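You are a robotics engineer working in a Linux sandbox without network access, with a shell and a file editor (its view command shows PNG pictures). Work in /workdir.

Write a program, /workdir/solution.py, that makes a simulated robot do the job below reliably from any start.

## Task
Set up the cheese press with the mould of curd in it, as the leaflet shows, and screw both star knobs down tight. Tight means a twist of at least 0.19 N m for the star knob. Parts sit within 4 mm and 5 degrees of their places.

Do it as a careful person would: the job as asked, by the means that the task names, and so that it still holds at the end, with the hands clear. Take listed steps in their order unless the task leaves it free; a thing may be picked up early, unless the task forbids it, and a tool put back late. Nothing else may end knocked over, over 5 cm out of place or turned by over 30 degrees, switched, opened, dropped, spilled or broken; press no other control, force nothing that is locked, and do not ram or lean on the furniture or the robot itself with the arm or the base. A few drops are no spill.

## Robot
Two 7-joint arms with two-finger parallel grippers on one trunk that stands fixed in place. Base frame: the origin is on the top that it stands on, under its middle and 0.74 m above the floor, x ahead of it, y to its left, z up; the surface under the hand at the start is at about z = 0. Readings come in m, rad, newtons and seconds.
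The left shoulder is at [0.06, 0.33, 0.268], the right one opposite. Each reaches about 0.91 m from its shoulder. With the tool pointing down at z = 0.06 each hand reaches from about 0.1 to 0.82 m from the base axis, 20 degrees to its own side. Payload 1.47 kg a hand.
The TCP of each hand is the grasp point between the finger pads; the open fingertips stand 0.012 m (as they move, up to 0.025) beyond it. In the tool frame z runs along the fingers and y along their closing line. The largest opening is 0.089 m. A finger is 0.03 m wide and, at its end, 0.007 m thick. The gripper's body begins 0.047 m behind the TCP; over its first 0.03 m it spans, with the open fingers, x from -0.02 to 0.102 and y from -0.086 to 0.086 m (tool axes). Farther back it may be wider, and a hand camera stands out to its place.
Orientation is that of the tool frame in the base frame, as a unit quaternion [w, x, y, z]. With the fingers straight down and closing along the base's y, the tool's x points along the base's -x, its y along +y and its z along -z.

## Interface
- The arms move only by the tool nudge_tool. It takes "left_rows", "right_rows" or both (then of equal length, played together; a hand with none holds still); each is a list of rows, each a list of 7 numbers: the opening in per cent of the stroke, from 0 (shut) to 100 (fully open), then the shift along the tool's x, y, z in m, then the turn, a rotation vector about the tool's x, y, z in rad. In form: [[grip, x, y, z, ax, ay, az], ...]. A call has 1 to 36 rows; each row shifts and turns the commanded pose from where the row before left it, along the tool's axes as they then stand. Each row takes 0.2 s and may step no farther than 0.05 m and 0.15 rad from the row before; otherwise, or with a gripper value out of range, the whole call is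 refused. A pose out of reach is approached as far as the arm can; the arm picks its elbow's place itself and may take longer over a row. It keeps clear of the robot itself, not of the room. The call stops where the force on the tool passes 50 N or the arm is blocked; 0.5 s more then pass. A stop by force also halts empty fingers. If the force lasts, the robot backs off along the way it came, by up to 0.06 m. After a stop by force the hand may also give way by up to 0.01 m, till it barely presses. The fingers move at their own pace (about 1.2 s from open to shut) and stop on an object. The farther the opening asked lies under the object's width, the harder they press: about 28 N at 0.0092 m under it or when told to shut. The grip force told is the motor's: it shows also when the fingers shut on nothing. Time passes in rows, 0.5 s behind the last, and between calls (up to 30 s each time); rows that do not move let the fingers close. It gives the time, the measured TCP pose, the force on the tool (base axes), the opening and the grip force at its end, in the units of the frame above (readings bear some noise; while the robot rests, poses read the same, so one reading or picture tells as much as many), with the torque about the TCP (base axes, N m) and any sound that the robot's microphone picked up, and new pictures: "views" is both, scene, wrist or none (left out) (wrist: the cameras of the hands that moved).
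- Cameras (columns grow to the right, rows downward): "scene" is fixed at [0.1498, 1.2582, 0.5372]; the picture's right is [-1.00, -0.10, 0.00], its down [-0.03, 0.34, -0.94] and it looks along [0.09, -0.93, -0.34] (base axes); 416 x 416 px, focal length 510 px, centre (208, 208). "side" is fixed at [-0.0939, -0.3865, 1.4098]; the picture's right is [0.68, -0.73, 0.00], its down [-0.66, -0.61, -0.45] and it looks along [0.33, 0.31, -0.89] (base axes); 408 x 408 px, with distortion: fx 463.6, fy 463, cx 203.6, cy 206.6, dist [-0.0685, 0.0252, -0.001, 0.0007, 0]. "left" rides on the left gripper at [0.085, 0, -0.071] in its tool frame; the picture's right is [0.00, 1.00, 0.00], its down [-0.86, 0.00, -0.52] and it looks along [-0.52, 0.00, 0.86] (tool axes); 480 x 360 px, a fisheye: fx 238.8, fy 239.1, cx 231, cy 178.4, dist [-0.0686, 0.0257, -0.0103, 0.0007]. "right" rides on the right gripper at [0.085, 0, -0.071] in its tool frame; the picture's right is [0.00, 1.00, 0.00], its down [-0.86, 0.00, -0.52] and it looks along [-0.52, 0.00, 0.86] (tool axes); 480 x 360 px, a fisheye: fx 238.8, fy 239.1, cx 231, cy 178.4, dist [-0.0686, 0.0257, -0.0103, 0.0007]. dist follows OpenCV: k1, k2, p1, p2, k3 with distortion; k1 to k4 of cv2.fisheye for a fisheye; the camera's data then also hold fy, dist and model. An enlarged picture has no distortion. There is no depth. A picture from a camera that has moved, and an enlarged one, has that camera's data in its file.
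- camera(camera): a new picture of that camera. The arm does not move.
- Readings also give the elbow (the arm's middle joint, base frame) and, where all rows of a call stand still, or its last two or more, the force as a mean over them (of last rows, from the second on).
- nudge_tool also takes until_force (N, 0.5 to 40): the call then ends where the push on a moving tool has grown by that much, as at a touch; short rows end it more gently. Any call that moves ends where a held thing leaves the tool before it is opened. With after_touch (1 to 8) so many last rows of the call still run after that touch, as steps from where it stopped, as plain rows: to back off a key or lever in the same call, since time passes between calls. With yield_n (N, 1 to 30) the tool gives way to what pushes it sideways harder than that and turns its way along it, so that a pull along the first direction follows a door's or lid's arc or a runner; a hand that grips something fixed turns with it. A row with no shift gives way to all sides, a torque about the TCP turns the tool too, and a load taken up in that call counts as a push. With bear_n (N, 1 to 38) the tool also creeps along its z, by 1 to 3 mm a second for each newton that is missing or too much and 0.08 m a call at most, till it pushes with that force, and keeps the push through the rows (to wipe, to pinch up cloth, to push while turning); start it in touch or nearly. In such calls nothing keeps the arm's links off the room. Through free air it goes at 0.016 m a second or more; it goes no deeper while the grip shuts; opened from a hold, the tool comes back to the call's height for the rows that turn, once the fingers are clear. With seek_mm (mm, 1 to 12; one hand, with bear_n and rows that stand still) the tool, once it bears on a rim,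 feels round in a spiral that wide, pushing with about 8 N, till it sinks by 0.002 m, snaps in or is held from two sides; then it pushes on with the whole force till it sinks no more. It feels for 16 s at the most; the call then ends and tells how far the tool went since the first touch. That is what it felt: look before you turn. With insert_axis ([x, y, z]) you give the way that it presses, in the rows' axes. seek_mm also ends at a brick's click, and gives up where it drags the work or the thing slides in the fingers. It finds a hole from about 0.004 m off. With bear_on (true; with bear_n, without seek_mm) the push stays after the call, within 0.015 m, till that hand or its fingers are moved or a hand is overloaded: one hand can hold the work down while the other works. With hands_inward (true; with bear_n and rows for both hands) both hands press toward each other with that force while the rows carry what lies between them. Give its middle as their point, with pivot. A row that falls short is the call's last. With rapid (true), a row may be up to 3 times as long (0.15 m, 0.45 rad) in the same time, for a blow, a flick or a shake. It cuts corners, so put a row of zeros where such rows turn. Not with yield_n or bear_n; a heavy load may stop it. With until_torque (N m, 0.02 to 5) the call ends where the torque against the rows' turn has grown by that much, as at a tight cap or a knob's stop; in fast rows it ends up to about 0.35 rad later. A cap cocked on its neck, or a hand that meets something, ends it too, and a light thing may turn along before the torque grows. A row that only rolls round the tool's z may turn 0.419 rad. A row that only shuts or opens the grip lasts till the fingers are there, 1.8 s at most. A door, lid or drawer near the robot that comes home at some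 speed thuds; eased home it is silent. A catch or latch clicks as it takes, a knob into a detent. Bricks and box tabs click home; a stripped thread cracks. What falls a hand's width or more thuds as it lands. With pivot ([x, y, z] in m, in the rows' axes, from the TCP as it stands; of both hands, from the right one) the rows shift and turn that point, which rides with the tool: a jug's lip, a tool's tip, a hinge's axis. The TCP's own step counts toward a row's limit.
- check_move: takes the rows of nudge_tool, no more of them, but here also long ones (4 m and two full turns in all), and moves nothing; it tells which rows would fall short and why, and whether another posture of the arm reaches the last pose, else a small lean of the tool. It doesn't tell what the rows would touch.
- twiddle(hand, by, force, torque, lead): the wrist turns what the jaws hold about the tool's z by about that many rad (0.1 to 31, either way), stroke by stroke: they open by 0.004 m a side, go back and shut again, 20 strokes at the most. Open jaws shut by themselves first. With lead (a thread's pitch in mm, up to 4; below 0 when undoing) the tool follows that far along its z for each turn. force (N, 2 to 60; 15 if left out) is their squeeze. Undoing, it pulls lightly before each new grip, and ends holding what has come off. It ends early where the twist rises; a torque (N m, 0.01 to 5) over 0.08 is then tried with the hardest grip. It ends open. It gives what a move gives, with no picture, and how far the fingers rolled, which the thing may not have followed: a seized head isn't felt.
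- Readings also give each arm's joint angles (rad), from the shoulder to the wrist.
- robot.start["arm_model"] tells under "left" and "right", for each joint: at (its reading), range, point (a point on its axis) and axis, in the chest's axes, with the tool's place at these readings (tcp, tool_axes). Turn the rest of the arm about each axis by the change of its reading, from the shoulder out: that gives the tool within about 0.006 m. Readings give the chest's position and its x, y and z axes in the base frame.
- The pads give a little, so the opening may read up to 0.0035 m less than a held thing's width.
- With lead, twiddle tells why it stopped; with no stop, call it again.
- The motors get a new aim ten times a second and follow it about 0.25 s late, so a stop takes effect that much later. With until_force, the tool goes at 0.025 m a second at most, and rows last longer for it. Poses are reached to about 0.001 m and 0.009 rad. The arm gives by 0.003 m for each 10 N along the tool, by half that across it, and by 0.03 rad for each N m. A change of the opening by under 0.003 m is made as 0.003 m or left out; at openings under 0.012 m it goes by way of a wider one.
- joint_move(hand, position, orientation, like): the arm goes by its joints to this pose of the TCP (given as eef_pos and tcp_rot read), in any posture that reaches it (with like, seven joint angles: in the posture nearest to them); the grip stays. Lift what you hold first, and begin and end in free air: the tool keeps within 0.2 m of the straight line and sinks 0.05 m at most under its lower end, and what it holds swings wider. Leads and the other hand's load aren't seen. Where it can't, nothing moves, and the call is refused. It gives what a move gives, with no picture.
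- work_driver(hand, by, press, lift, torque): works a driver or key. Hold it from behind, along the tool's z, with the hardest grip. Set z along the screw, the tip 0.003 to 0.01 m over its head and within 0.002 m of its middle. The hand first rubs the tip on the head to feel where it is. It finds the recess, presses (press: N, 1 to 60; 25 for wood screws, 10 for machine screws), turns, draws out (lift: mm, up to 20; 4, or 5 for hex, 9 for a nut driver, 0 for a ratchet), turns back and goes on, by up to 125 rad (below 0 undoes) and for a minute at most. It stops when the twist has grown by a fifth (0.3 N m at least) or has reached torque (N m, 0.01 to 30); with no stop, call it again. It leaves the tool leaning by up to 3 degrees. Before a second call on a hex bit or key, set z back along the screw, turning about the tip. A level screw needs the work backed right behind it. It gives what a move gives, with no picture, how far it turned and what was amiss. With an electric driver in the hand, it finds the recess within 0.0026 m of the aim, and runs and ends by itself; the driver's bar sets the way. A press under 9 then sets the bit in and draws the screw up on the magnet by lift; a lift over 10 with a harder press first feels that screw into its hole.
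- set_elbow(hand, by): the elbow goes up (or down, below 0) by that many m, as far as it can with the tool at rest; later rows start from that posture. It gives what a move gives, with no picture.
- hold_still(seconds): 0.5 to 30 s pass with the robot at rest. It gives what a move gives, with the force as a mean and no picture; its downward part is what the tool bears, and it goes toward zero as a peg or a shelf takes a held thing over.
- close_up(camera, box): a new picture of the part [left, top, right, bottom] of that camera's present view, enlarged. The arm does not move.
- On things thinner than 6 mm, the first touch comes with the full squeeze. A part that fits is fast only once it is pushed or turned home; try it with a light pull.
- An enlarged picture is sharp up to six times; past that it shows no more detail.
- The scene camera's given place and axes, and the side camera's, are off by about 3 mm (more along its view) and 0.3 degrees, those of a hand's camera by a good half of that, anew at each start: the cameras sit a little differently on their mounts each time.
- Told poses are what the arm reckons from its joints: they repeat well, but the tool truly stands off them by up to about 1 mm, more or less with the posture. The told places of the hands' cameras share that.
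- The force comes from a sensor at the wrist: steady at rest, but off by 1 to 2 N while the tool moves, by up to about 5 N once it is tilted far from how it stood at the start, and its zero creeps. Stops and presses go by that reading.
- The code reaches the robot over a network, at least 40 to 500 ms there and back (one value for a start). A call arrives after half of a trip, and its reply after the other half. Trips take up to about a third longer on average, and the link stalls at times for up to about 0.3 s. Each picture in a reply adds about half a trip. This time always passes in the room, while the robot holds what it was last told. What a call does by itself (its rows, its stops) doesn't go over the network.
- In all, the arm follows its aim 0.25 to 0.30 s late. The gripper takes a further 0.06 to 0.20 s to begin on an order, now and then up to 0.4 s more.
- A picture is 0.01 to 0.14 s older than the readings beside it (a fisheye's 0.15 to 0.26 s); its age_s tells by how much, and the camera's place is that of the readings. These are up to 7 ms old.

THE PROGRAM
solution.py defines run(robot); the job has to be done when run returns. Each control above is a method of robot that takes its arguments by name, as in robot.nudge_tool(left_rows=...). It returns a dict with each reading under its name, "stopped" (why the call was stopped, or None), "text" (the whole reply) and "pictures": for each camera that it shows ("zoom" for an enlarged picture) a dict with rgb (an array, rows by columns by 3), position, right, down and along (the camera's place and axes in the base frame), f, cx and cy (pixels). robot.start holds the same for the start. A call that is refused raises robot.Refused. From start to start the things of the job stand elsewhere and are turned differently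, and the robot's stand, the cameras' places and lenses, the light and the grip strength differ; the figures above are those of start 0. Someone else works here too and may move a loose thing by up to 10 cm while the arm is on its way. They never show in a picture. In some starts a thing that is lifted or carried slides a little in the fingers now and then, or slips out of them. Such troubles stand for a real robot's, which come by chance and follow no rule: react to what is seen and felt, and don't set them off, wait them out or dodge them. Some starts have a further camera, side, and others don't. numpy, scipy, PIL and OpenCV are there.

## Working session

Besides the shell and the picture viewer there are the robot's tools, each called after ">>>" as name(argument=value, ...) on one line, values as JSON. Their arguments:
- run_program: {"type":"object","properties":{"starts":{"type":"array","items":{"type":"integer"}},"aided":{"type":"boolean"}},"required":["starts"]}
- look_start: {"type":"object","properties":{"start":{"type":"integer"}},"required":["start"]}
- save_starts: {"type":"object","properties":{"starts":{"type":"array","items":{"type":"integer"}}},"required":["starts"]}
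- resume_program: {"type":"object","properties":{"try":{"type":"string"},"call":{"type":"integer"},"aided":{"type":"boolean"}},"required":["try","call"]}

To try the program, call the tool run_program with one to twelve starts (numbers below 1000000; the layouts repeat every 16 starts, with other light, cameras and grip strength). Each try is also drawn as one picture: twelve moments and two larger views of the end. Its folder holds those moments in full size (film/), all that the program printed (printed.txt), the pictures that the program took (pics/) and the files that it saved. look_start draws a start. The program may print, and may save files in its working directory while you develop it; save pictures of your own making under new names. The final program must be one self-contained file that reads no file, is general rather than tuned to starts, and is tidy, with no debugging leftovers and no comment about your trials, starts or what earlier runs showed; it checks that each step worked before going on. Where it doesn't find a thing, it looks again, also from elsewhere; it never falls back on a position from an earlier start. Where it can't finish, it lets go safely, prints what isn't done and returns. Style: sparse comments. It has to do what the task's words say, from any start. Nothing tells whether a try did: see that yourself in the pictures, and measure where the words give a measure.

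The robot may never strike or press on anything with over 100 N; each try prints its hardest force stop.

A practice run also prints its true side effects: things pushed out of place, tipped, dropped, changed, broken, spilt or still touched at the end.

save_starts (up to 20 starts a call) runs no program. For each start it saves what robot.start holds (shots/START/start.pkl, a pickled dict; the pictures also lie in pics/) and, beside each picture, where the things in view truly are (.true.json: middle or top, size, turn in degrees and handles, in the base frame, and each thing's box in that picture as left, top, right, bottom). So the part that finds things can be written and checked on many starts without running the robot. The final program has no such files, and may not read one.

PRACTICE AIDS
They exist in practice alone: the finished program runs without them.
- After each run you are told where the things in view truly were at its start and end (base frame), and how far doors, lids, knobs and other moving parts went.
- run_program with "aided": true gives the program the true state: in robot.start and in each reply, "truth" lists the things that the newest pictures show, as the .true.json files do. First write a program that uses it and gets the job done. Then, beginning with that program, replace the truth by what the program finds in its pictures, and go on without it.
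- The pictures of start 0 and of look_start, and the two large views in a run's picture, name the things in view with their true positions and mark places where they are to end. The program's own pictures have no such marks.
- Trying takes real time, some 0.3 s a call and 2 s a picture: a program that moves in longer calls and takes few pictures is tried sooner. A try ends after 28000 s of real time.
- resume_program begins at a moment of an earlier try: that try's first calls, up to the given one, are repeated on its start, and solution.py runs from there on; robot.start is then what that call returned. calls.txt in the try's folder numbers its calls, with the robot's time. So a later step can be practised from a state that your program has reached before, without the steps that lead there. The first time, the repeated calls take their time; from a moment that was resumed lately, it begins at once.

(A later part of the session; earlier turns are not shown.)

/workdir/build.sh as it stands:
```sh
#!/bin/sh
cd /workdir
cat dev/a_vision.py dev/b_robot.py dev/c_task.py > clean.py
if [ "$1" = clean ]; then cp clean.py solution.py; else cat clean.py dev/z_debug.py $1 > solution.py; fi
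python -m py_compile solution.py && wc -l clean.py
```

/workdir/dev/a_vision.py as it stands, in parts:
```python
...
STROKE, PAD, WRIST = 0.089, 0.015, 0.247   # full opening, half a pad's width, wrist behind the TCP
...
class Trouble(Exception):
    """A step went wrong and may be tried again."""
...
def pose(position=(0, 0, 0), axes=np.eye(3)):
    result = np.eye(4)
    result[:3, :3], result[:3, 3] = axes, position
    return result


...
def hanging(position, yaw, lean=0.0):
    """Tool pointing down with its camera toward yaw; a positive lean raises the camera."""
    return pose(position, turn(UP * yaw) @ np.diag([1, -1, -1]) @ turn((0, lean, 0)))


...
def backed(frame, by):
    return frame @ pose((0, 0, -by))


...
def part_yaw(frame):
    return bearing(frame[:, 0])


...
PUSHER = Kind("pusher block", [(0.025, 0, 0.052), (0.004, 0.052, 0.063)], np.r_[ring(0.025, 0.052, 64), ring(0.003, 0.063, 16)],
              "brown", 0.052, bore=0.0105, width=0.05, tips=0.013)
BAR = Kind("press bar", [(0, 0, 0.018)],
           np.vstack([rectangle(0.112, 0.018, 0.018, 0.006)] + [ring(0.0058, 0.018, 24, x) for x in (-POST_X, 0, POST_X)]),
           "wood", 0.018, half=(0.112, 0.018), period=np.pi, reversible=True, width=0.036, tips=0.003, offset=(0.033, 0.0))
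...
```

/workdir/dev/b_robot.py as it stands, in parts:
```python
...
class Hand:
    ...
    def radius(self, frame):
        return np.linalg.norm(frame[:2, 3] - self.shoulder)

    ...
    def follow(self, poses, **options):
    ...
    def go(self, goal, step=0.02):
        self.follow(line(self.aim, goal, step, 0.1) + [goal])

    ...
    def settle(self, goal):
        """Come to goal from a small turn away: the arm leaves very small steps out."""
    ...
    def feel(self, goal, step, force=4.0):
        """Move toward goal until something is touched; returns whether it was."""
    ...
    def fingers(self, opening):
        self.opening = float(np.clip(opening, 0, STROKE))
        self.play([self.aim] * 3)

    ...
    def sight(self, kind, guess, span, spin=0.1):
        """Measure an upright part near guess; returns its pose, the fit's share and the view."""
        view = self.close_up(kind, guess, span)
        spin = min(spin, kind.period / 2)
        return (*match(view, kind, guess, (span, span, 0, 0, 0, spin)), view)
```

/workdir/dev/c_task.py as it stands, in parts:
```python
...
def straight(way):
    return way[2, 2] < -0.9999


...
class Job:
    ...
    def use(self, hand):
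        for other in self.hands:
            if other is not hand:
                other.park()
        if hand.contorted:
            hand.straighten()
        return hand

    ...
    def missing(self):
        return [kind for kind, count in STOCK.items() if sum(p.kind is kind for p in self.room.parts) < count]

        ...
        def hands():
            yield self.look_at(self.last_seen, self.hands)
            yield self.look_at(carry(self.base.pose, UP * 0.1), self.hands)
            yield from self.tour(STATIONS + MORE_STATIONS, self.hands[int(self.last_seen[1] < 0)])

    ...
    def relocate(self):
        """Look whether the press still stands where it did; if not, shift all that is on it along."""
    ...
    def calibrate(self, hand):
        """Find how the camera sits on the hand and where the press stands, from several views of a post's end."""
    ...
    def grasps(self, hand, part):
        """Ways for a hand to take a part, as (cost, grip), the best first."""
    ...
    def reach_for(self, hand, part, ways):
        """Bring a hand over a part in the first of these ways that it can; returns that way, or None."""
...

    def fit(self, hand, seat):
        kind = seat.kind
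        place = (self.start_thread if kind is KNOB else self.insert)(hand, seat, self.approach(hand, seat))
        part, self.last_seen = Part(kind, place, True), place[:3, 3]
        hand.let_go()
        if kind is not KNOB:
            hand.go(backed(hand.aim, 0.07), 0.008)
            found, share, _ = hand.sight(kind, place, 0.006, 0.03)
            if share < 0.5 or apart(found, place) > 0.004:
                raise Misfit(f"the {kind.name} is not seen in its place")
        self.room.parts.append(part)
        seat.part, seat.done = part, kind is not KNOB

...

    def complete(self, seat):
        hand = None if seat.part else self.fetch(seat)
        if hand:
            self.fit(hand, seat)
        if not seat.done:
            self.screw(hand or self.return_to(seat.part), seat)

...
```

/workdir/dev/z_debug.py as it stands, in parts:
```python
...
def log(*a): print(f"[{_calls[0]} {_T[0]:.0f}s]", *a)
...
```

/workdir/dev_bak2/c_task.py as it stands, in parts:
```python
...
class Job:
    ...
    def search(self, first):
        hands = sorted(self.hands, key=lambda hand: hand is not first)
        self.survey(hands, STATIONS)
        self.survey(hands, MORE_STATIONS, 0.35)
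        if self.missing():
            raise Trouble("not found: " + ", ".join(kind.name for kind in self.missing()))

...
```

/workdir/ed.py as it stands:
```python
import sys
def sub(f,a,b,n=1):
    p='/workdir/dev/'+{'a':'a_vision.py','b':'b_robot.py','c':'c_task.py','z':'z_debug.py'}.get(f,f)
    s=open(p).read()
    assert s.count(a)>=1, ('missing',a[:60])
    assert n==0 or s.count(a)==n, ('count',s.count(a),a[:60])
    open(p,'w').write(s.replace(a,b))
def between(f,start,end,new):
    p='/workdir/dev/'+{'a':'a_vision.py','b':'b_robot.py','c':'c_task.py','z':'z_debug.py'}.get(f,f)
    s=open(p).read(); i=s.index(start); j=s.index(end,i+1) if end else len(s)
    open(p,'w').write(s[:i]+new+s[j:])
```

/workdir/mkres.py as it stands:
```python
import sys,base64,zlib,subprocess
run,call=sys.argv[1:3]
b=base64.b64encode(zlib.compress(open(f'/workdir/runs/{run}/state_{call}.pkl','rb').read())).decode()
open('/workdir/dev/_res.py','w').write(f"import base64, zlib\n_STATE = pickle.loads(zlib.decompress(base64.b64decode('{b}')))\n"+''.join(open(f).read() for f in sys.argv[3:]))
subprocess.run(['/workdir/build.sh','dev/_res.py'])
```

View /tmp/m.png

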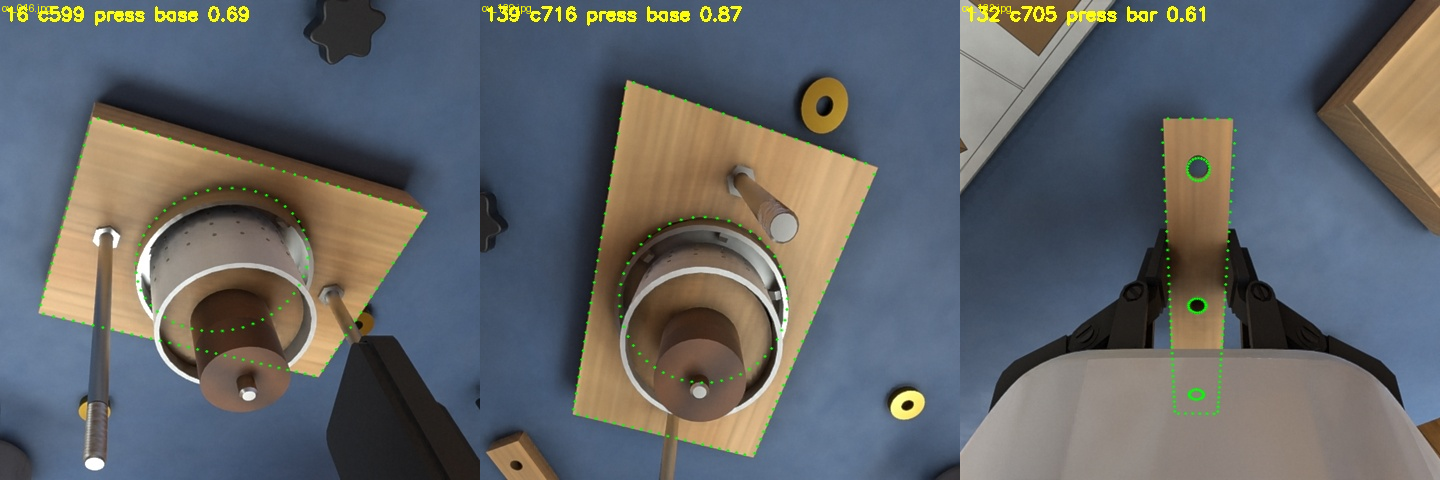

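```bash
cd /workdir && cat > /tmp/pin.py <<'E'
import glob,re,numpy as np
R=[]
for f in sorted(glob.glob('runs/03[5-9]_*/log.txt')+glob.glob('runs/04[03]_*/log.txt')):
    last=None; pus=None; feet=[]; hands=[]; on=False
    for l in open(f):
        m=re.search(r'match \d+ pusher block \S+ \[\s*(\S+)\s+(\S+)',l)
        if m: last=np.array(m.groups(),float)
        m=re.search(r'TOOK (\w+) (pusher|press bar)',l)
        if m: hands.append(m.group(1)[0]+m.group(2)[1])
        if 'FITTED pusher' in l or ('HUNTED pusher' in l and 'seated True' in l): pus=last; on=True
        m=re.search(r'feel True foot \[\s*(\S+)\s+(\S+)\s+(\S+)',l)
        if m and on: feet.append(round(float(m.group(3))))
        m=re.search(r'FITTED press bar \[\s*(\S+)\s+(\S+)',l)
        if m and pus is not None:
            R.append((round(np.linalg.norm(pus-np.array(m.groups(),float)),1),f.split('/')[1],hands,feet)); break
for r in sorted(R)[::-1][:14]: print(r)
print(len(R),np.median([r[0] for r in R]))
E
python /tmp/pin.py; grep "feel True\|held " runs/040_start143/log.txt | sed -n '/192.5/,$p' | sed 's/  */ /g' | cut -c1-120 | head -50
```

```text
(np.float64(3.1), '040_start143', ['lu', 'lu', 'lr'], [192, 188, 184, 183, 188, 176, 178, 158, 160, 163, 154, 156, 157, 161, 163, 164, 160, 155, 157, 156, 159, 163, 161, 151])
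(np.float64(2.9), '043_start137', ['ru', 'lr'], [181])
(np.float64(2.6), '037_start113', ['ru', 'ru', 'lr', 'lr'], [192, 192, 151])
(np.float64(2.4), '037_start114', ['ru', 'rr'], [191, 192])
(np.float64(2.1), '043_start142', ['ru', 'lr'], [192])
(np.float64(2.1), '040_start124', ['lu', 'lr'], [])
(np.float64(1.7), '036_start107', ['ru', 'ru', 'lr'], [160])
(np.float64(1.6), '040_start146', ['ru', 'rr'], [181, 180, 179, 181, 162, 163, 166, 159, 157, 151])
(np.float64(1.6), '040_start128', ['ru', 'lr'], [159])
(np.float64(1.6), '040_start123', ['ru', 'ru', 'lr', 'lr', 'lr'], [32, 9, 222, 221, 220, 220, 221, 220, 219, 219, 218, 221, 220, 220, 220, 221, 221, 220, 220, 220, 220, 220, 220, 220, 220, 220, 0])
(np.float64(1.5), '043_start132', ['ru', 'rr'], [192])
(np.float64(1.5), '036_start110', ['ru', 'lr'], [150])
(np.float64(1.2), '040_start121', ['ru', 'lr'], [])
(np.float64(1.2), '037_start112', ['ru', 'lr'], [151])
39 0.9
```

```bash
cd /workdir && python - <<'E'
from ed import *
sub('c','''    def fit(self, hand, seat):''','''    def centre(self, pusher):
        """Slide the pusher block to midway between the posts, so that its pin meets the bar's hole."""
        hand = self.use(min(self.hands, key=lambda hand: hand.radius(pusher.pose)))
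        if hand.base is None:
            self.calibrate(hand)
        looks = [hanging((*pusher.pose[:2, 3], 0.3), part_yaw(self.base.pose) + side * np.pi / 2) @ pose((-0.06, 0, 0))
                 for side in (1, -1)]
        for _ in range(3):
            hand.opening = STROKE
            poses = next(filter(None, map(hand.route, sorted(looks, key=hand.strain))), None)
            if poses is None:
                return
            hand.follow(poses + poses[-1:])
            (found, *posts), shares, _ = zip(*(hand.sight(part.kind, part.pose, 0.006) for part in (pusher, *self.posts)))
            shift = (np.mean(posts, 0) - found)[:3, 3] * (1, 1, 0)
            if min(shares) < 0.5 or np.linalg.norm(shift) < 0.0015:
                return
            pusher.pose = found
            way = self.reach_for(hand, pusher, [way for way in self.grasps(hand, pusher) if straight(way[1])])
            if way is None:
                return
            hand.settle(backed(found @ way, 0.05))
            if hand.feel(found @ way, 0.004):
                raise Trouble("the fingers meet something at the pusher block")
            hand.fingers(PUSHER.width - 0.012)
            hand.feel(pose(shift) @ hand.aim, 0.001, 12.0)
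            hand.fingers(PUSHER.width + 0.008)
            hand.go(backed(hand.aim, 0.07), 0.008)
            pusher.pose = pose(shift) @ found

    def fit(self, hand, seat):''')
sub('c','''    def complete(self, seat):
''','''    def complete(self, seat):
        if seat.kind is BAR and BAR not in self.missing():
            self.centre(seat.on.part)
''')
E
ls runs/051_start133/state_*; cat > dev/w4.py <<'E'
_c = Job.complete
def _complete(self, seat):
    if seat.done: return
    self.relocate(); _c(self, seat); raise SystemError("done")
Job.complete = _complete
E
python mkres.py 051_start133 709 dev/w4.py; grep -n "^\[7[01][0-9] " runs/051_start133/log.txt | cut -c1-100 | tail -8; sed -n '675,690p' runs/051_start133/calls.txt | head -3
```

```text
runs/051_start133/state_1111.pkl
runs/051_start133/state_1125.pkl
runs/051_start133/state_1247.pkl
runs/051_start133/state_1264.pkl
runs/051_start133/state_555.pkl
runs/051_start133/state_560.pkl
runs/051_start133/state_569.pkl
runs/051_start133/state_579.pkl
runs/051_start133/state_593.pkl
runs/051_start133/state_630.pkl
runs/051_start133/state_710.pkl
runs/051_start133/state_724.pkl
runs/051_start133/state_843.pkl
runs/051_start133/state_857.pkl
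runs/051_start133/state_978.pkl
runs/051_start133/state_992.pkl
200:[705 1387s] match 138 press bar 0.30 [363.67 236.92  12.16 -38.82   9.27] d [3.75 0.23 5.55]
201:[705 1387s] held True [-33.1713  -0.0284  13.775 ] axis [ 0.2627 -0.0002 -0.9649] err [-0.   0.2
202:[706 1390s] settle err [-0.   0.   0.5] rot [-0.  0.  0.] F [-0.8  0.  -2.5] w 0.0359 gf 27.7
203:[707 1392s] feel True foot [359.37 239.88   6.21 -38.61   0.06] err [-0.5 -0.1 -0.1] rot [ 1. -0
204:[708 1394s] fingers 0.044 err [-0.4 -0.2 -0.2] rot [-0.  0.  0.] F [-0.8  0.1 -1.8] w 0.0443 gf 
205:[709 1396s] SET DOWN [368.9  231.4   85.7  -38.51  15.23] [ 0.475 -0.358 -0.225  2.953  0.096  0
206:[716 1405s] match 139 press base 0.87 [353.12 -45.79   0.   104.01   0.  ] d [-0.99 -0.24  0.  ]
207:[716 1405s] ### RELOCATED [352.34 -45.49   0.   104.13   0.  ] [False, True]
675 1349.7 s close_up
676 1352.0 s nudge_tool
677 1353.2 s nudge_toolTraceback (most recent call last):
  File "/workdir/mkres.py", line 3, in <module>
    b=base64.b64encode(zlib.compress(open(f'/workdir/runs/{run}/state_{call}.pkl','rb').read())).decode()
                                     ~~~~^^^^^^^^^^^^^^^^^^^^^^^^^^^^^^^^^^^^^^^^^^^^^^
FileNotFoundError: [Errno 2] No such file or directory: '/workdir/runs/051_start133/state_709.pkl'
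```

```bash
cd /workdir && ls && cat build.sh && wc -l dev/*.py && cat dev/w4.py && cat mkres.py
```

```text
__pycache__
bak
build.sh
clean.py
dev
dev_bak1
dev_bak2
ed.py
m.png
m2.png
mkres.py
mont.py
ov.py
ov2.py
ov_lay.png
ov_scene.png
pics
runs
shots
solution.py
st.py
start0
#!/bin/sh
cd /workdir
cat dev/a_vision.py dev/b_robot.py dev/c_task.py > clean.py
if [ "$1" = clean ]; then cp clean.py solution.py; else cat clean.py dev/z_debug.py $1 > solution.py; fi
python -m py_compile solution.py && wc -l clean.py
     2 dev/_res.py
   531 dev/a_vision.py
   381 dev/a_vision_v0.py
   462 dev/b_robot.py
   735 dev/c_task.py
    24 dev/col.py
    35 dev/drop1.py
    27 dev/e1.py
    32 dev/e2.py
    16 dev/e3.py
    20 dev/e4.py
    21 dev/e5.py
    11 dev/e6.py
     9 dev/e7.py
    31 dev/g1.py
    35 dev/geo.py
    31 dev/graze.py
    30 dev/k1.py
    30 dev/k2.py
    47 dev/k3.py
    11 dev/knob.py
    69 dev/lib0.py
    25 dev/m1.py
    16 dev/m2.py
     7 dev/mos.py
    21 dev/off.py
     9 dev/shares.py
    12 dev/slides.py
    11 dev/t3.py
     9 dev/t5.py
    16 dev/t6.py
    14 dev/t7.py
     6 dev/t8.py
    19 dev/t_det.py
    12 dev/t_det2.py
    27 dev/t_match.py
    25 dev/u.py
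    37 dev/w1.py
    27 dev/w2.py
    12 dev/w3.py
     5 dev/w4.py
    16 dev/wall.py
    17 dev/x1.py
    15 dev/x2.py
    17 dev/x3.py
    15 dev/x4.py
    25 dev/x5.py
    16 dev/y1.py
   117 dev/z_debug.py
  3138 total
_c = Job.complete
def _complete(self, seat):
    if seat.done: return
    self.relocate(); _c(self, seat); raise SystemError("done")
Job.complete = _complete
import sys,base64,zlib,subprocess
run,call=sys.argv[1:3]
b=base64.b64encode(zlib.compress(open(f'/workdir/runs/{run}/state_{call}.pkl','rb').read())).decode()
open('/workdir/dev/_res.py','w').write(f"import base64, zlib\n_STATE = pickle.loads(zlib.decompress(base64.b64decode('{b}')))\n"+''.join(open(f).read() for f in sys.argv[3:]))
subprocess.run(['/workdir/build.sh','dev/_res.py'])
```

```bash
cd /workdir && cat dev/c_task.py
```

```text
# ---------------------------------------------------------------- the job

@dataclass(eq=False)
class Seat:
    """A part's place: its foot at height z, on the part of the seat named by on."""
    kind: Kind
    on: "Seat"
    z: float
    post: int = None       # the post that it goes over, if on just one
    part: Part = None
    done: bool = False

    @property
    def mouth(self):
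        """Height at which the part's foot first meets the press."""
        return POST_TOP if self.post is not None or self.kind is BAR else self.on.z + self.on.kind.height

    def place(self, base):
        return base @ pose((0 if self.post is None else (2 * self.post - 1) * POST_X, 0, self.z))


def grip(kind, yaw, lean=0.0, side=1):
    """Tool pose in a part's frame; the lowest corner of a leaning pad stays above its foot."""
    slope = abs(np.sin(lean))
    corner = max(kind.floor, kind.tips - PAD * slope)
    edge = min(PAD, (kind.tips + 0.002 - corner) / (slope + 1e-9))
    crossing = hanging(UP * (corner + edge * slope), yaw) @ pose((kind.offset[0], side * kind.offset[1], 0))
    return crossing @ pose(axes=turn((0, lean, 0))) @ pose((np.sign(lean) * (PAD - edge), 0, -fingertip(kind.width)))


def grips(part):
    """All ways to take a part, each with a cost for the work that it leaves."""
    kind = part.kind
    yaws = np.arange(0, 2 * np.pi - 0.01, kind.period or (np.pi / 3 if kind is DISH else np.pi / 12))
    leans = np.radians((0, -10, -20, -30, -38) + (() if part.upright else (10, 20, 30, 38)))
    ways = [(10 * (lean != 0) + 8 * abs(lean), grip(kind, yaw, lean, side))
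            for yaw in yaws for lean in leans for side in ((1, -1) if kind.offset[1] else (1,))]
    if not part.upright and kind in (PUSHER, SPRING, WASHER, KNOB):
        room = carry(part.pose, UP * kind.waist)[2] - part.heights.min() - 0.0025
        for lean in np.radians(np.arange(-170, 190, 15)):
            for yaw in np.arange(12) * np.pi / 6 if kind is not KNOB else yaws:
                way = hanging(UP * kind.waist, yaw, lean)
                x, y, z = (part.pose @ way)[2, :3]
                depth = min(0.01, (room - PAD * abs(x) - (kind.width / 2 + 0.016) * abs(y)) / max(-z, 0.1))
                if depth > -0.002:
                    ways.append((18 + 8 * abs(wrap(lean - upright_lean(lean))) - 300 * depth,
                                 backed(way, fingertip(kind.width) - depth)))
    return ways


def straight(way):
    return way[2, 2] < -0.9999


def upright_lean(lean):
    """The lean nearest to the given one at which the gripper stays off the table."""
    return np.clip(wrap(lean - LEANS.mean()) + LEANS.mean(), *LEANS)


def wide(kind):
    """Opening with which a part is approached."""
    return kind.width + (0.012 if kind is DISH else 0.018)


def hover(grasp):
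    """The pose on the way to a grasp at which the fingers are still clear of all loose parts."""
    return backed(grasp, np.clip(0.12 - grasp[2, 3], 0.05, 0.1))


def nudged(frame, step):
    """An upright pose shifted by step's x and y, and turned by its third part at a post's distance."""
    return standing(frame[:2, 3] + step[:2], frame[2, 3], part_yaw(frame) + step[2] / POST_X)


def next_spot(place, misses, turning=False):
    """The likeliest pose near place for a part that has failed to go in at the missed poses."""
    steps = CHANCE.normal(0, 0.0015, (4000, 3)) * (1, 1, turning)
    odds = -(np.linalg.norm(steps, axis=1) / 0.002) ** 2
    for miss in misses:
        missed = (*(miss - place)[:2, 3], turning * POST_X * wrap(part_yaw(miss) - part_yaw(place)))
        odds += np.log(1.1 - np.exp(-(np.linalg.norm(steps - missed, axis=1) / 0.001) ** 2))
    return nudged(place, steps[odds.argmax()])


class Job:
    def __init__(self, robot):
        self.robot, self.room = robot, Room()
        self.hands = [Hand(robot, name, self.room) for name in SIDE]
        self.base, self.posts = None, []
        self.last_seen = np.zeros(3)
        dish = Seat(DISH, Seat(BASE, None, 0.0), 0.03)
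        mould = Seat(MOULD, dish, 0.034)
        follower = Seat(FOLLOWER, mould, 0.084)
        pusher = Seat(PUSHER, follower, 0.098)
        bar = Seat(BAR, pusher, 0.15)
        springs = [Seat(SPRING, bar, 0.168, post) for post in (0, 1)]
        washers = [Seat(WASHER, spring, 0.204, spring.post) for spring in springs]
        knobs = [Seat(KNOB, washer, 0.213, washer.post) for washer in washers]
        self.seats = [dish, mould, follower, pusher, bar, *springs, *washers, *knobs]

    def use(self, hand):
        for other in self.hands:
            if other is not hand:
                other.park()
        if hand.contorted:
            hand.straighten()
        return hand

    # -- finding things

    def missing(self):
        return [kind for kind, count in STOCK.items() if sum(p.kind is kind for p in self.room.parts) < count]

    def scan(self, hand, least=0.5):
        """Look for missing parts that stand on the table, from where the hand is."""
        view, guesses = hand.picture(), []
        for score, kind, guess in [c for kind in self.missing() for c in candidates(view, kind)]:
            if score > least and np.linalg.norm(guess[:2, 3] - view.eye[:2]) < 0.4 and self.room.vacant(guess[:2, 3], 0):
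                guess, share = match(view, kind, guess, (0.02, 0.02, 0, 0, 0, min(0.1, kind.period)))
                guesses.append((score * share, kind, guess))
        for merit, kind, guess in sorted(guesses, key=lambda g: -g[0]):
            if merit > 0.6 * least and kind in self.missing() and self.room.vacant(guess[:2, 3], 0.008):
                found, share, close = hand.sight(kind, guess, 0.012, np.pi / 6 if kind is KNOB else 0.05)
                if share > 0.65 and close.shows(carry(found, UP * kind.height)):
                    if kind is DISH:
                        found = standing(found[:2, 3], 0, lug_bearing(close, found))
                    self.room.parts.append(Part(kind, found))
                    if kind is BASE:
                        self.base, self.room.parts[-1].placed = self.room.parts[-1], True
                        self.posts = [Part(POST, found @ pose((x, 0, 0)), True) for x in (-POST_X, POST_X)]
                        self.room.parts += self.posts
        self.room.note(view)

    def tour(self, stations, first):
        """Bring each hand in turn to each of the stations that it can reach, and yield it there."""
        for hand in sorted(self.hands, key=lambda hand: hand is not first):
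            for radius, azimuth in stations:
                self.use(hand).opening = STROKE
                poses = hand.route(hand.station(radius, SIDE[hand.name] * azimuth, 0.34))
                if poses:
                    hand.follow(poses)
                    yield hand

    def look_round(self):
        """Draw the hands in, high up, and note where the table ends."""
        for hand in self.hands:
            self.room.note(hand.overview)
            hand.rise()
        for hand in self.hands:
            hand.unwind(hand.station(TUCKED, hand.azimuth(hand.aim), 0.38))
            self.room.note(hand.picture())

    def survey(self):
        for hand in self.tour(STATIONS, self.hands[1]):
            self.scan(hand)
        for hand in self.tour(MORE_STATIONS, self.hands[0]) if self.missing() else ():
            self.scan(hand, 0.35)
            if not self.missing():
                break
        if self.base is None:
            raise Trouble("the press base is nowhere to be seen")
        for seat in self.seats:
            if seat.kind in self.missing():
                self.hunt(seat)

    def look_at(self, point, hands, unlike=None):
        """Bring one of the hands to where it sees point, from another side than the eye unlike; returns it."""
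        looks = []
        for hand in hands:
            for yaw in np.arange(12) * np.pi / 6:
                for back in (-0.05, 0.02, 0.09):
                    goal = hanging((*point[:2], 0.3), yaw) @ pose((back, 0, 0))
                    eye = (goal @ hand.camera)[:3, 3]
                    if hand.spare(goal) > 0.02 and View(hand.lens, goal @ hand.camera, hand.mount).shows(point):
                        sight = np.linspace(point, eye, 60)[4:]
                        hidden = sum((p.kind.depth(carry(np.linalg.inv(p.pose), sight)) < 0.004).any() for p in self.room.parts)
                        baseline = 0 if unlike is None else min(0.2, np.linalg.norm(eye - unlike))
                        looks.append((self.room.crowding(hand.balls([goal], STROKE)) + 3 * hidden - 30 * baseline
                                      + 4 * apart(goal, hand.aim) + 0.3 * abs(hand.roll(goal)), hand, goal))
        for _, hand, goal in sorted(looks, key=lambda look: look[0])[:5]:
            self.use(hand).opening = STROKE
            poses = hand.route(goal)
            if poses:
                hand.follow(poses)
                return hand
        return None

    def strew(self, kind, places):
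        """Poses in which a part may have come to rest at these places."""
        return np.concatenate([self.room.dropped(kind, tumbled(kind, some), below)
                               for some, below in ((places, 0.14), (places[::5], 9))])

    def leads(self, view, seat):
        """The likeliest poses of the seat's part in a wide picture, away from known parts of its kind."""
        kind = seat.kind
        middles = view.eye + CHANCE.uniform(-0.35, 0.35, (150000, 3))
        middles[:, 2] = self.room.read(self.room.tops(0.14), middles) + min(kind.waist, 0.025)
        odds = (1.001 - view.painted(middles, "table")) * (0.03 + view.painted(middles, kind.paint))
        odds *= view.shows(middles) * (self.room.read(self.room.to_wall, middles) > -0.02) * off_the_feet(middles[:, :2], 0)
        odds *= np.exp(-np.linalg.norm((middles - self.last_seen)[:, :2], axis=1) / 0.2)
        known = [part for part in self.room.parts if part.kind is kind]
        for part in known:
            odds *= part.distance(middles) > 0.004
        rises = np.arange(0, seat.mouth - seat.z + 0.001, 0.002)
        seeds = np.concatenate([self.strew(kind, CHANCE.choice(middles, 16000, p=odds / odds.sum())),
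                                [raised(seat.place(self.base.pose), rise) for rise in rises]])
        known, leads = [part.pose for part in known], []
        for frame in breed([view], kind, seeds, kind.blur, kind.blur / 3)[0]:
            rays = carry(np.array([frame, *known, *leads]), kind.middle[None])[:, 0] - view.eye
            rays /= np.linalg.norm(rays, axis=1, keepdims=True)
            if (np.linalg.norm(rays[1:] - rays[0], axis=1) > 2.5 * min(kind.extent, 0.03)).all():
                leads.append(frame)
        return leads[:3]

    def probe(self, hand, seat):
        """Look for the seat's part in any pose, from where the hand is and then from another side."""
        kind, coarse, leads = seat.kind, seat.kind.blur, []
        self.room.note(hand.picture())
        for frame in self.leads(hand.overview, seat):
            middle, close = carry(frame, kind.middle), hand.close_up(kind, frame, 0.015, True)
            seeds = np.concatenate([self.strew(kind, middle + CHANCE.normal(0, coarse, (4000, 3))), [frame]])
            frames, merits = breed([close], kind, seeds, coarse, coarse / 5, 12)
            leads.append((merits[0], middle, close, frames))
        for merit, _, close, frames in sorted(leads, key=lambda lead: -lead[0])[:2]:
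            middle = carry(frames[0], kind.middle)
            if merit > 0.35 and self.look_at(middle, [hand], close.eye):
                views = [close, hand.close_up(kind, frames[0], 0.025, True)]
                ray = (middle - close.eye) * np.linspace(-0.1, 0.1, 21)[:, None]
                seeds = [pose(shift) @ frame for frame in frames for shift in ray]
                seeds = np.concatenate([self.strew(kind, middle + CHANCE.normal(0, coarse, (4000, 3))), seeds])
                frames, merits = breed(views, kind, seeds, coarse, 0.0005, 12)
                shares = [agreement(view, kind, frames[:1], 0, 1)[1][0] for view in views]
                if min(shares) > 0.35 and merits[0] > max(0.33, 0.6 * merit):
                    return self.come_to_rest(views, kind, frames[0])
        return None

    def come_to_rest(self, views, kind, found):
        """Correct a fitted pose by how the part has to lie, unless it may lean on something."""
        if kind.reversible and found[2, 2] < 0:
            found = found @ about_middle(kind, turn([(np.pi, 0, 0)]), 0)[0]
        rest = min((self.room.dropped(kind, rested(kind, found)[None], below)[0] for below in (0.02, 0.14, 9)),
                   key=lambda rest: abs(carry(rest - found, kind.middle)[2]))
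        frames, merits = breed(views, kind, rest[None], 0.003, 0.0005, level=True)
        free = np.mean([agreement(view, kind, found[None], 0.00025)[0] for view in views])
        alone = self.room.vacant(carry(found, kind.middle)[:2], np.hypot(kind.extent, kind.height / 2) + 0.005)
        found = frames[0] if alone or merits[0] > 0.75 * free else found
        if found[2, 2] > 0.9999:
            return standing(found[:2, 3], found[2, 3], part_yaw(found))
        return found if kind.period else found @ standing((0, 0), 0, bearing(-found[2]))

    def hunt(self, seat):
        """Find a part that has been dropped or moved, however it lies."""
        def hands():
            yield self.look_at(self.last_seen, self.hands)
            yield self.look_at(carry(self.base.pose, UP * 0.1), self.hands)
            yield from self.tour(STATIONS + MORE_STATIONS, self.hands[int(self.last_seen[1] < 0)])

        kind = seat.kind
        found = next((f for f in (self.probe(hand, seat) for hand in hands() if hand) if f is not None), None)
        if found is None:
            raise Trouble(f"the {kind.name} is nowhere to be seen")
        part, place = Part(kind, found), seat.place(self.base.pose)
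        pushed = [p for p in self.room.parts if p.kind is kind and not p.placed and apart(p.pose, found) < 1.5 * kind.radius]
        self.room.parts = [p for p in self.room.parts if p not in pushed] + [part]
        self.room.note(self.hands[0].overview)
        if kind is not KNOB and part.upright and apart(found, place) < 0.004 and abs(found[2, 3] - seat.z) < 0.004:
            part.pose, part.placed, seat.part, seat.done = at_height(found, seat.z), True, part, True

    def relocate(self):
        """Look whether the press still stands where it did; if not, shift all that is on it along."""
        known = self.base.pose
        for hand in self.hands:
            hand.rise()
        for hand in chain([self.look_at(known[:3, 3], self.hands)], self.tour(STATIONS, self.hands[0])):
            for _, _, guess in candidates(hand.picture(), BASE)[:1] if hand else ():
                guess, _ = match(hand.overview, BASE, guess, (0.02, 0.02, 0, 0, 0, 0.1))
                found, share, _ = hand.sight(BASE, guess, 0.012, 0.05)
                if share > 0.5:
< truncated lines 281-423 >
...ways[0][1]) else None
            if poses and hand.reaches(poses + [goal, hover(goal)]):
                break
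        else:
            if self.room.vacant(start[:2, 3], kind.extent):
                hand.put_down()
            raise Trouble(f"there is no room to set the {kind.name} down")
        hand.follow(poses)
        if (goal @ hand.held)[2, 2] > 0.8:
            self.inspect(hand)
        goal = standing_at(xy, yaw)
        hand.settle(raised(goal, 0.008))
        hand.feel(raised(goal, -0.006), 0.001, 3.0)
        left = hand.tcp @ hand.held
        hand.let_go()
        self.last_seen = left[:3, 3]
        hand.go(backed(hand.aim, 0.06), 0.008)
        if left[2, 2] > 0.9:
            self.room.parts.append(Part(kind, standing(xy, 0, part_yaw(left))))

    def fetch(self, seat):
        """Returns a hand that holds the seat's part upright and can bring it there; None if it is there already."""
        place = seat.place(self.base.pose)
        able = [hand for hand in self.hands if hand.radius(place) < 0.6]

        def cost(plan):
            hand, part, ways = plan
            return (ways[0][0] + 12 * (hand not in able) + 20 * (hand.radius(part.pose) > 0.62)
                    + 3 * hand.radius(place) + 3 * hand.radius(part.pose))

        for _ in range(5):
            while seat.kind in self.missing():
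                self.hunt(seat)
            if seat.done:
                return None
            plans = [(hand, part, self.grasps(hand, part)) for hand in self.hands
                     for part in self.room.parts if part.kind is seat.kind and not part.placed]
            for hand, part, ways in sorted((plan for plan in plans if plan[2]), key=cost):
                if hand.base is None:
                    self.calibrate(hand)
                way = self.reach_for(hand, part, ways)
                if way is not None:
                    break
            else:
                self.shove(plans[0][1])
                continue
            self.take(hand, part, way)
            if straight(way) and (part.upright or seat.kind in (DISH, MOULD, FOLLOWER, BAR)) and hand in able:
                return hand
            self.set_down(hand, hand if hand in able else able[0])
        raise Trouble(f"the {seat.kind.name} cannot be taken upright")

    # -- placing

    def inspect(self, hand):
        """Measure how the part lies in the fingers: it may have slid down or swung between the pads."""
        hand.check_load()
        view = hand.close_up(hand.load, raised(hand.tcp @ hand.held, -0.004), 0.01)
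        tool = view.told @ np.linalg.inv(hand.camera)
        found, share = match_held(view, hand.load, tool, hand.held)
        if share > 0.35:
            hand.held = np.linalg.inv(tool) @ found
        return share > 0.35

    def approach(self, hand, seat):
        """Choose the held part's turn, bring it near the press, and return its pose in place."""
        kind, place = seat.kind, seat.place(hand.base)
        posts = self.posts if kind is BAR else [] if seat.post is None else [self.posts[seat.post]]
        turned = -tool_yaw(np.linalg.inv(hand.held))

        def target(yaw):
            return standing(place[:2, 3], seat.z, yaw + turned)

        def vantages(yaw):
            if not posts:
                return [hand.bringing(at_height(target(yaw), seat.mouth + 0.02))]
            aside = pose((-0.06, 0.055 * (kind is BAR), 0))
            return [hanging((*post.pose[:2, 3], POST_TOP + 0.028 + hand.held[2, 3]), yaw) @ aside for post in posts]

        def cost(yaw):
            goal, looks = hand.bringing(target(yaw)), vantages(yaw)
            strain = hand.strain(goal, at_height(goal, looks[0][2, 3]), *looks)
            stack = [p for p in self.room.parts if p.placed and (p.kind is not POST or p in posts)]
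            crowding = self.room.crowding(hand.balls([goal, raised(goal, 0.04), raised(goal, 0.08), *looks]), stack)
            start = 2.4 if kind is KNOB else 0
            return crowding + strain + 0.3 * abs(hand.roll(goal) - start) - 10 * self.base.distance(looks[0][:3, 3])

        yaw = min(part_yaw(place) + np.arange(0, 2 * np.pi - 0.01, np.pi if any(kind.offset) else np.pi / 12), key=cost)
        for vantage, post in zip(vantages(yaw), posts or [None]):
            hand.travel(vantage, guarded=0 if post else 0.1)
            if post:
                found, share, _ = hand.sight(POST, post.pose, 0.006)
                if share < 0.5:
                    raise Misfit("the post is not seen in its place")
                post.pose = found
        if not self.inspect(hand):
            raise Trouble(f"the {kind.name} is not seen in the fingers")
        place = target(yaw)
        if posts:
            across = bearing(posts[-1].pose[:, 3] - posts[0].pose[:, 3])
            swing = wrap(across - part_yaw(place), np.pi) if kind is BAR else 0
            place = standing(np.mean([post.pose[:2, 3] for post in posts], 0), seat.z, part_yaw(place) + swing)
        return place

    def insert(self, hand, seat, place):
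        """Lower the held part into its place; where it catches on a rim, lift it and try beside that spot."""
        hand.go(at_height(hand.bringing(place), hand.aim[2, 3]))
        hand.settle(hand.bringing(at_height(place, seat.mouth + 0.003)))
        stages = [(POST_TOP - 0.008, 4), (seat.z - 0.001, 12)] if seat.mouth == POST_TOP else [(seat.z - 0.001, 4)]
        aim, rim, zero, is_bar = place, np.inf, hand.side_push, seat.kind is BAR
        for _ in range(24):
            caught = any(hand.feel(hand.bringing(at_height(aim, z)), 0.001, force) for z, force in stages if z < hand.foot)
            if caught and hand.foot > seat.z + 0.002:
                self.inspect(hand)
            if hand.foot < seat.z + 0.002:
                return at_height(aim, seat.z)
            level = hand.foot + is_bar * POST_X * np.sin(tilt(hand.tcp @ hand.held))
            if level < rim - 0.003:
                rim, centre, misses = level, aim, []
            misses += [aim, hand.tcp @ hand.held]
            hand.go(raised(hand.aim, 0.005), 0.003)
            push = (hand.side_push - zero) * (1, 1, is_bar)
            if np.linalg.norm(push) > 1.3:   # what it leans on pushes it toward the middle
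                centre, misses = nudged(hand.tcp @ hand.held, 0.001 * push / np.linalg.norm(push)), []
            aim = next_spot(centre, misses, is_bar)
            if tilt(hand.bringing(aim)) > 0.25:
                break
            hand.go(hand.bringing(at_height(aim, level + 0.002)))
        raise Misfit(f"the {seat.kind.name} does not go into its place")

    def centre(self, pusher):
        """Slide the pusher block to midway between the posts, so that its pin meets the bar's hole."""
        hand = self.use(min(self.hands, key=lambda hand: hand.radius(pusher.pose)))
        if hand.base is None:
            self.calibrate(hand)
        looks = [hanging((*pusher.pose[:2, 3], 0.3), part_yaw(self.base.pose) + side * np.pi / 2) @ pose((-0.06, 0, 0))
                 for side in (1, -1)]
        for _ in range(3):
            hand.opening = STROKE
            poses = next(filter(None, map(hand.route, sorted(looks, key=hand.strain))), None)
            if poses is None:
                return
            hand.follow(poses + poses[-1:])
            (found, *posts), shares, _ = zip(*(hand.sight(part.kind, part.pose, 0.006) for part in (pusher, *self.posts)))
            shift = (np.mean(posts, 0) - found)[:3, 3] * (1, 1, 0)
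            if min(shares) < 0.5 or np.linalg.norm(shift) < 0.0015:
                return
            pusher.pose = found
            way = self.reach_for(hand, pusher, [way for way in self.grasps(hand, pusher) if straight(way[1])])
            if way is None:
                return
            hand.settle(backed(found @ way, 0.05))
            if hand.feel(found @ way, 0.004):
                raise Trouble("the fingers meet something at the pusher block")
            hand.fingers(PUSHER.width - 0.012)
            hand.feel(pose(shift) @ hand.aim, 0.001, 12.0)
            hand.fingers(PUSHER.width + 0.008)
            hand.go(backed(hand.aim, 0.07), 0.008)
            pusher.pose = pose(shift) @ found

    def fit(self, hand, seat):
        kind = seat.kind
        place = (self.start_thread if kind is KNOB else self.insert)(hand, seat, self.approach(hand, seat))
        part, self.last_seen = Part(kind, place, True), place[:3, 3]
        hand.let_go()
        if kind is not KNOB:
            hand.go(backed(hand.aim, 0.07), 0.008)
            found, share, _ = hand.sight(kind, place, 0.006, 0.03)
            if share < 0.5 or apart(found, place) > 0.004:
                raise Misfit(f"the {kind.name} is not seen in its place")
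        self.room.parts.append(part)
        seat.part, seat.done = part, kind is not KNOB

    # -- screwing

    def start_thread(self, hand, seat, place):
        """Set the knob on its post, turn it on, and try with a light pull that the thread has taken."""
        hand.go(at_height(hand.bringing(place), hand.aim[2, 3]))
        aim, misses = place, []
        for _ in range(5):
            hand.settle(hand.bringing(at_height(aim, POST_TOP + 0.003)))
            if not hand.feel(hand.bringing(at_height(aim, POST_TOP - 0.004)), 0.001, 3.0):
                raise Misfit("the knob does not meet its post")
            hand.held = np.linalg.inv(hand.tcp) @ at_height(hand.tcp @ hand.held, POST_TOP)
            start = hand.roll(hand.aim)
            hand.twist(min(5.0, start + 2.5), 0.14, bear_n=3, until_torque=0.15)
            threaded = hand.tcp
            if hand.feel(raised(hand.aim, 0.005), 0.0007, 3.0):
                hand.play([threaded] * 2)
                return standing(place[:2, 3], (threaded @ hand.held)[2, 3], part_yaw(threaded @ hand.held))
            misses += [aim, threaded @ hand.held]
            aim = next_spot(place, misses)
            hand.go(raised(hand.aim, 0.01))
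            hand.twist(hand.roll(hand.aim) - start, 0.14)
            self.inspect(hand)
        raise Trouble("the knob's thread does not take")

    def over(self, hand, knob):
        """The grasp of a threaded knob from which a stroke begins."""
        grasps = [knob.pose @ grip(KNOB, yaw) for yaw in np.arange(6) * KNOB.period]
        return min(grasps, key=lambda grasp: abs(hand.roll(grasp) - SWEEP / 2))

    def return_to(self, knob):
        """Bring a hand's open fingers round a threaded knob; returns that hand."""
        hand = self.use(min(self.hands, key=lambda hand: hand.radius(knob.pose) + (hand.base is None)))
        hand.opening = wide(KNOB)
        hand.travel(raised(self.over(hand, knob), 0.06))
        found, share, _ = hand.sight(KNOB, knob.pose, 0.004, np.pi / 6)
        if share < 0.4:
            raise Misfit("the knob is not seen on its post")
        knob.pose = standing(knob.pose[:2, 3], knob.pose[2, 3], part_yaw(found))
        hand.settle(raised(self.over(hand, knob), 0.03))
        if hand.feel(self.over(hand, knob), 0.004):
            raise Trouble("the fingers meet something at the knob")
        return hand

    def tighten(self, hand, zero):
        """Turn on in small steps, reading the twist at rest; returns whether the knob is tight."""
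        for _ in range(16):
            hand.twist(0.035, 0.04)
            if hand.read("torque")[2] - zero > TIGHT:
                return True
        return False

    def screw(self, hand, seat):
        """Turn a threaded knob down, stroke by stroke, till it is tight."""
        knob = seat.part
        for _ in range(14):
            hand.opening = wide(KNOB)
            hand.play([hand.aim])
            hand.twist(hand.roll(hand.aim) - hand.roll(self.over(hand, knob)), 0.41)
            hand.go(raised(self.over(hand, knob), -PITCH / 3))
            zero, start = hand.read("torque")[2], hand.roll(hand.tcp)
            hand.fingers(KNOB.width - 0.012)
            if not hand.holds(KNOB):
                raise Trouble("the knob is not properly in the fingers")
            seat.done = bool(hand.twist(SWEEP, 0.3, until_torque=0.12)) and self.tighten(hand, zero)
            turned = start - hand.roll(hand.tcp)
            knob.pose = knob.pose @ standing((0, 0), -PITCH * turned / (2 * np.pi), -turned)
            if seat.done:
                hand.fingers(wide(KNOB))
                hand.go(backed(hand.aim, 0.07), 0.008)
                return
        raise Trouble("the knob does not come tight")

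    # -- the whole

    def recover(self):
        """Empty the hands and lift them clear."""
        for hand in self.hands:
            hand.play([hand.aim])
            if hand.load and not hand.holds():
                self.last_seen = at_height(hand.aim @ hand.held, 0.02)[:3, 3]
                hand.let_go()
            elif not hand.load and hand.read("grasp_force") > 5:
                hand.fingers(hand.read("grip_width") + 0.012)
            over_press = self.base and self.base.distance(hand.aim[:3, 3]) < 0.03
            rise = (0.24 if over_press else 0.06) - hand.aim[2, 3] + (hand.hang(hand.aim) if hand.load else 0.03)
            if rise > 0:
                hand.play(line(hand.aim, raised(hand.aim, rise), 0.004, 0.1), until_force=15)
            if hand.load:
                hand.check_load()
                self.set_down(hand, hand)

    def persist(self, step, *arguments):
        """Try a step; after each mishap tidy up and try it again."""
        last = None
        for _ in range(ATTEMPTS):
            try:
                if last:
                    self.recover()
                if isinstance(last, Misfit):
                    self.relocate()
                return step(*arguments)
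            except (Trouble, ValueError, self.robot.Refused) as trouble:
                last = trouble
                print("Mishap:", trouble)
                for hand in self.hands:
                    hand.mishaps.append(hand.aim)
        raise Trouble("too many mishaps")

    def complete(self, seat):
        if seat.kind is BAR and BAR not in self.missing():
            self.centre(seat.on.part)
        hand = None if seat.part else self.fetch(seat)
        if hand:
            self.fit(hand, seat)
        if not seat.done:
            self.screw(hand or self.return_to(seat.part), seat)

    def withdraw(self):
        for hand in self.hands:
            if hand.load:
                hand.put_down()
            hand.park()

    def run(self):
        try:
            self.persist(self.look_round)
            self.persist(self.survey)
            for seat in self.seats:
                self.persist(self.complete, seat)
            print("The press is set up and both knobs are tight.")
        except Trouble:
            print("Not done:", ", ".join(seat.kind.name for seat in self.seats if not seat.done))
        try:
            self.persist(self.withdraw)
        except Trouble:
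            print("The hands could not be drawn in.")


def run(robot):
    Job(robot).run()
```

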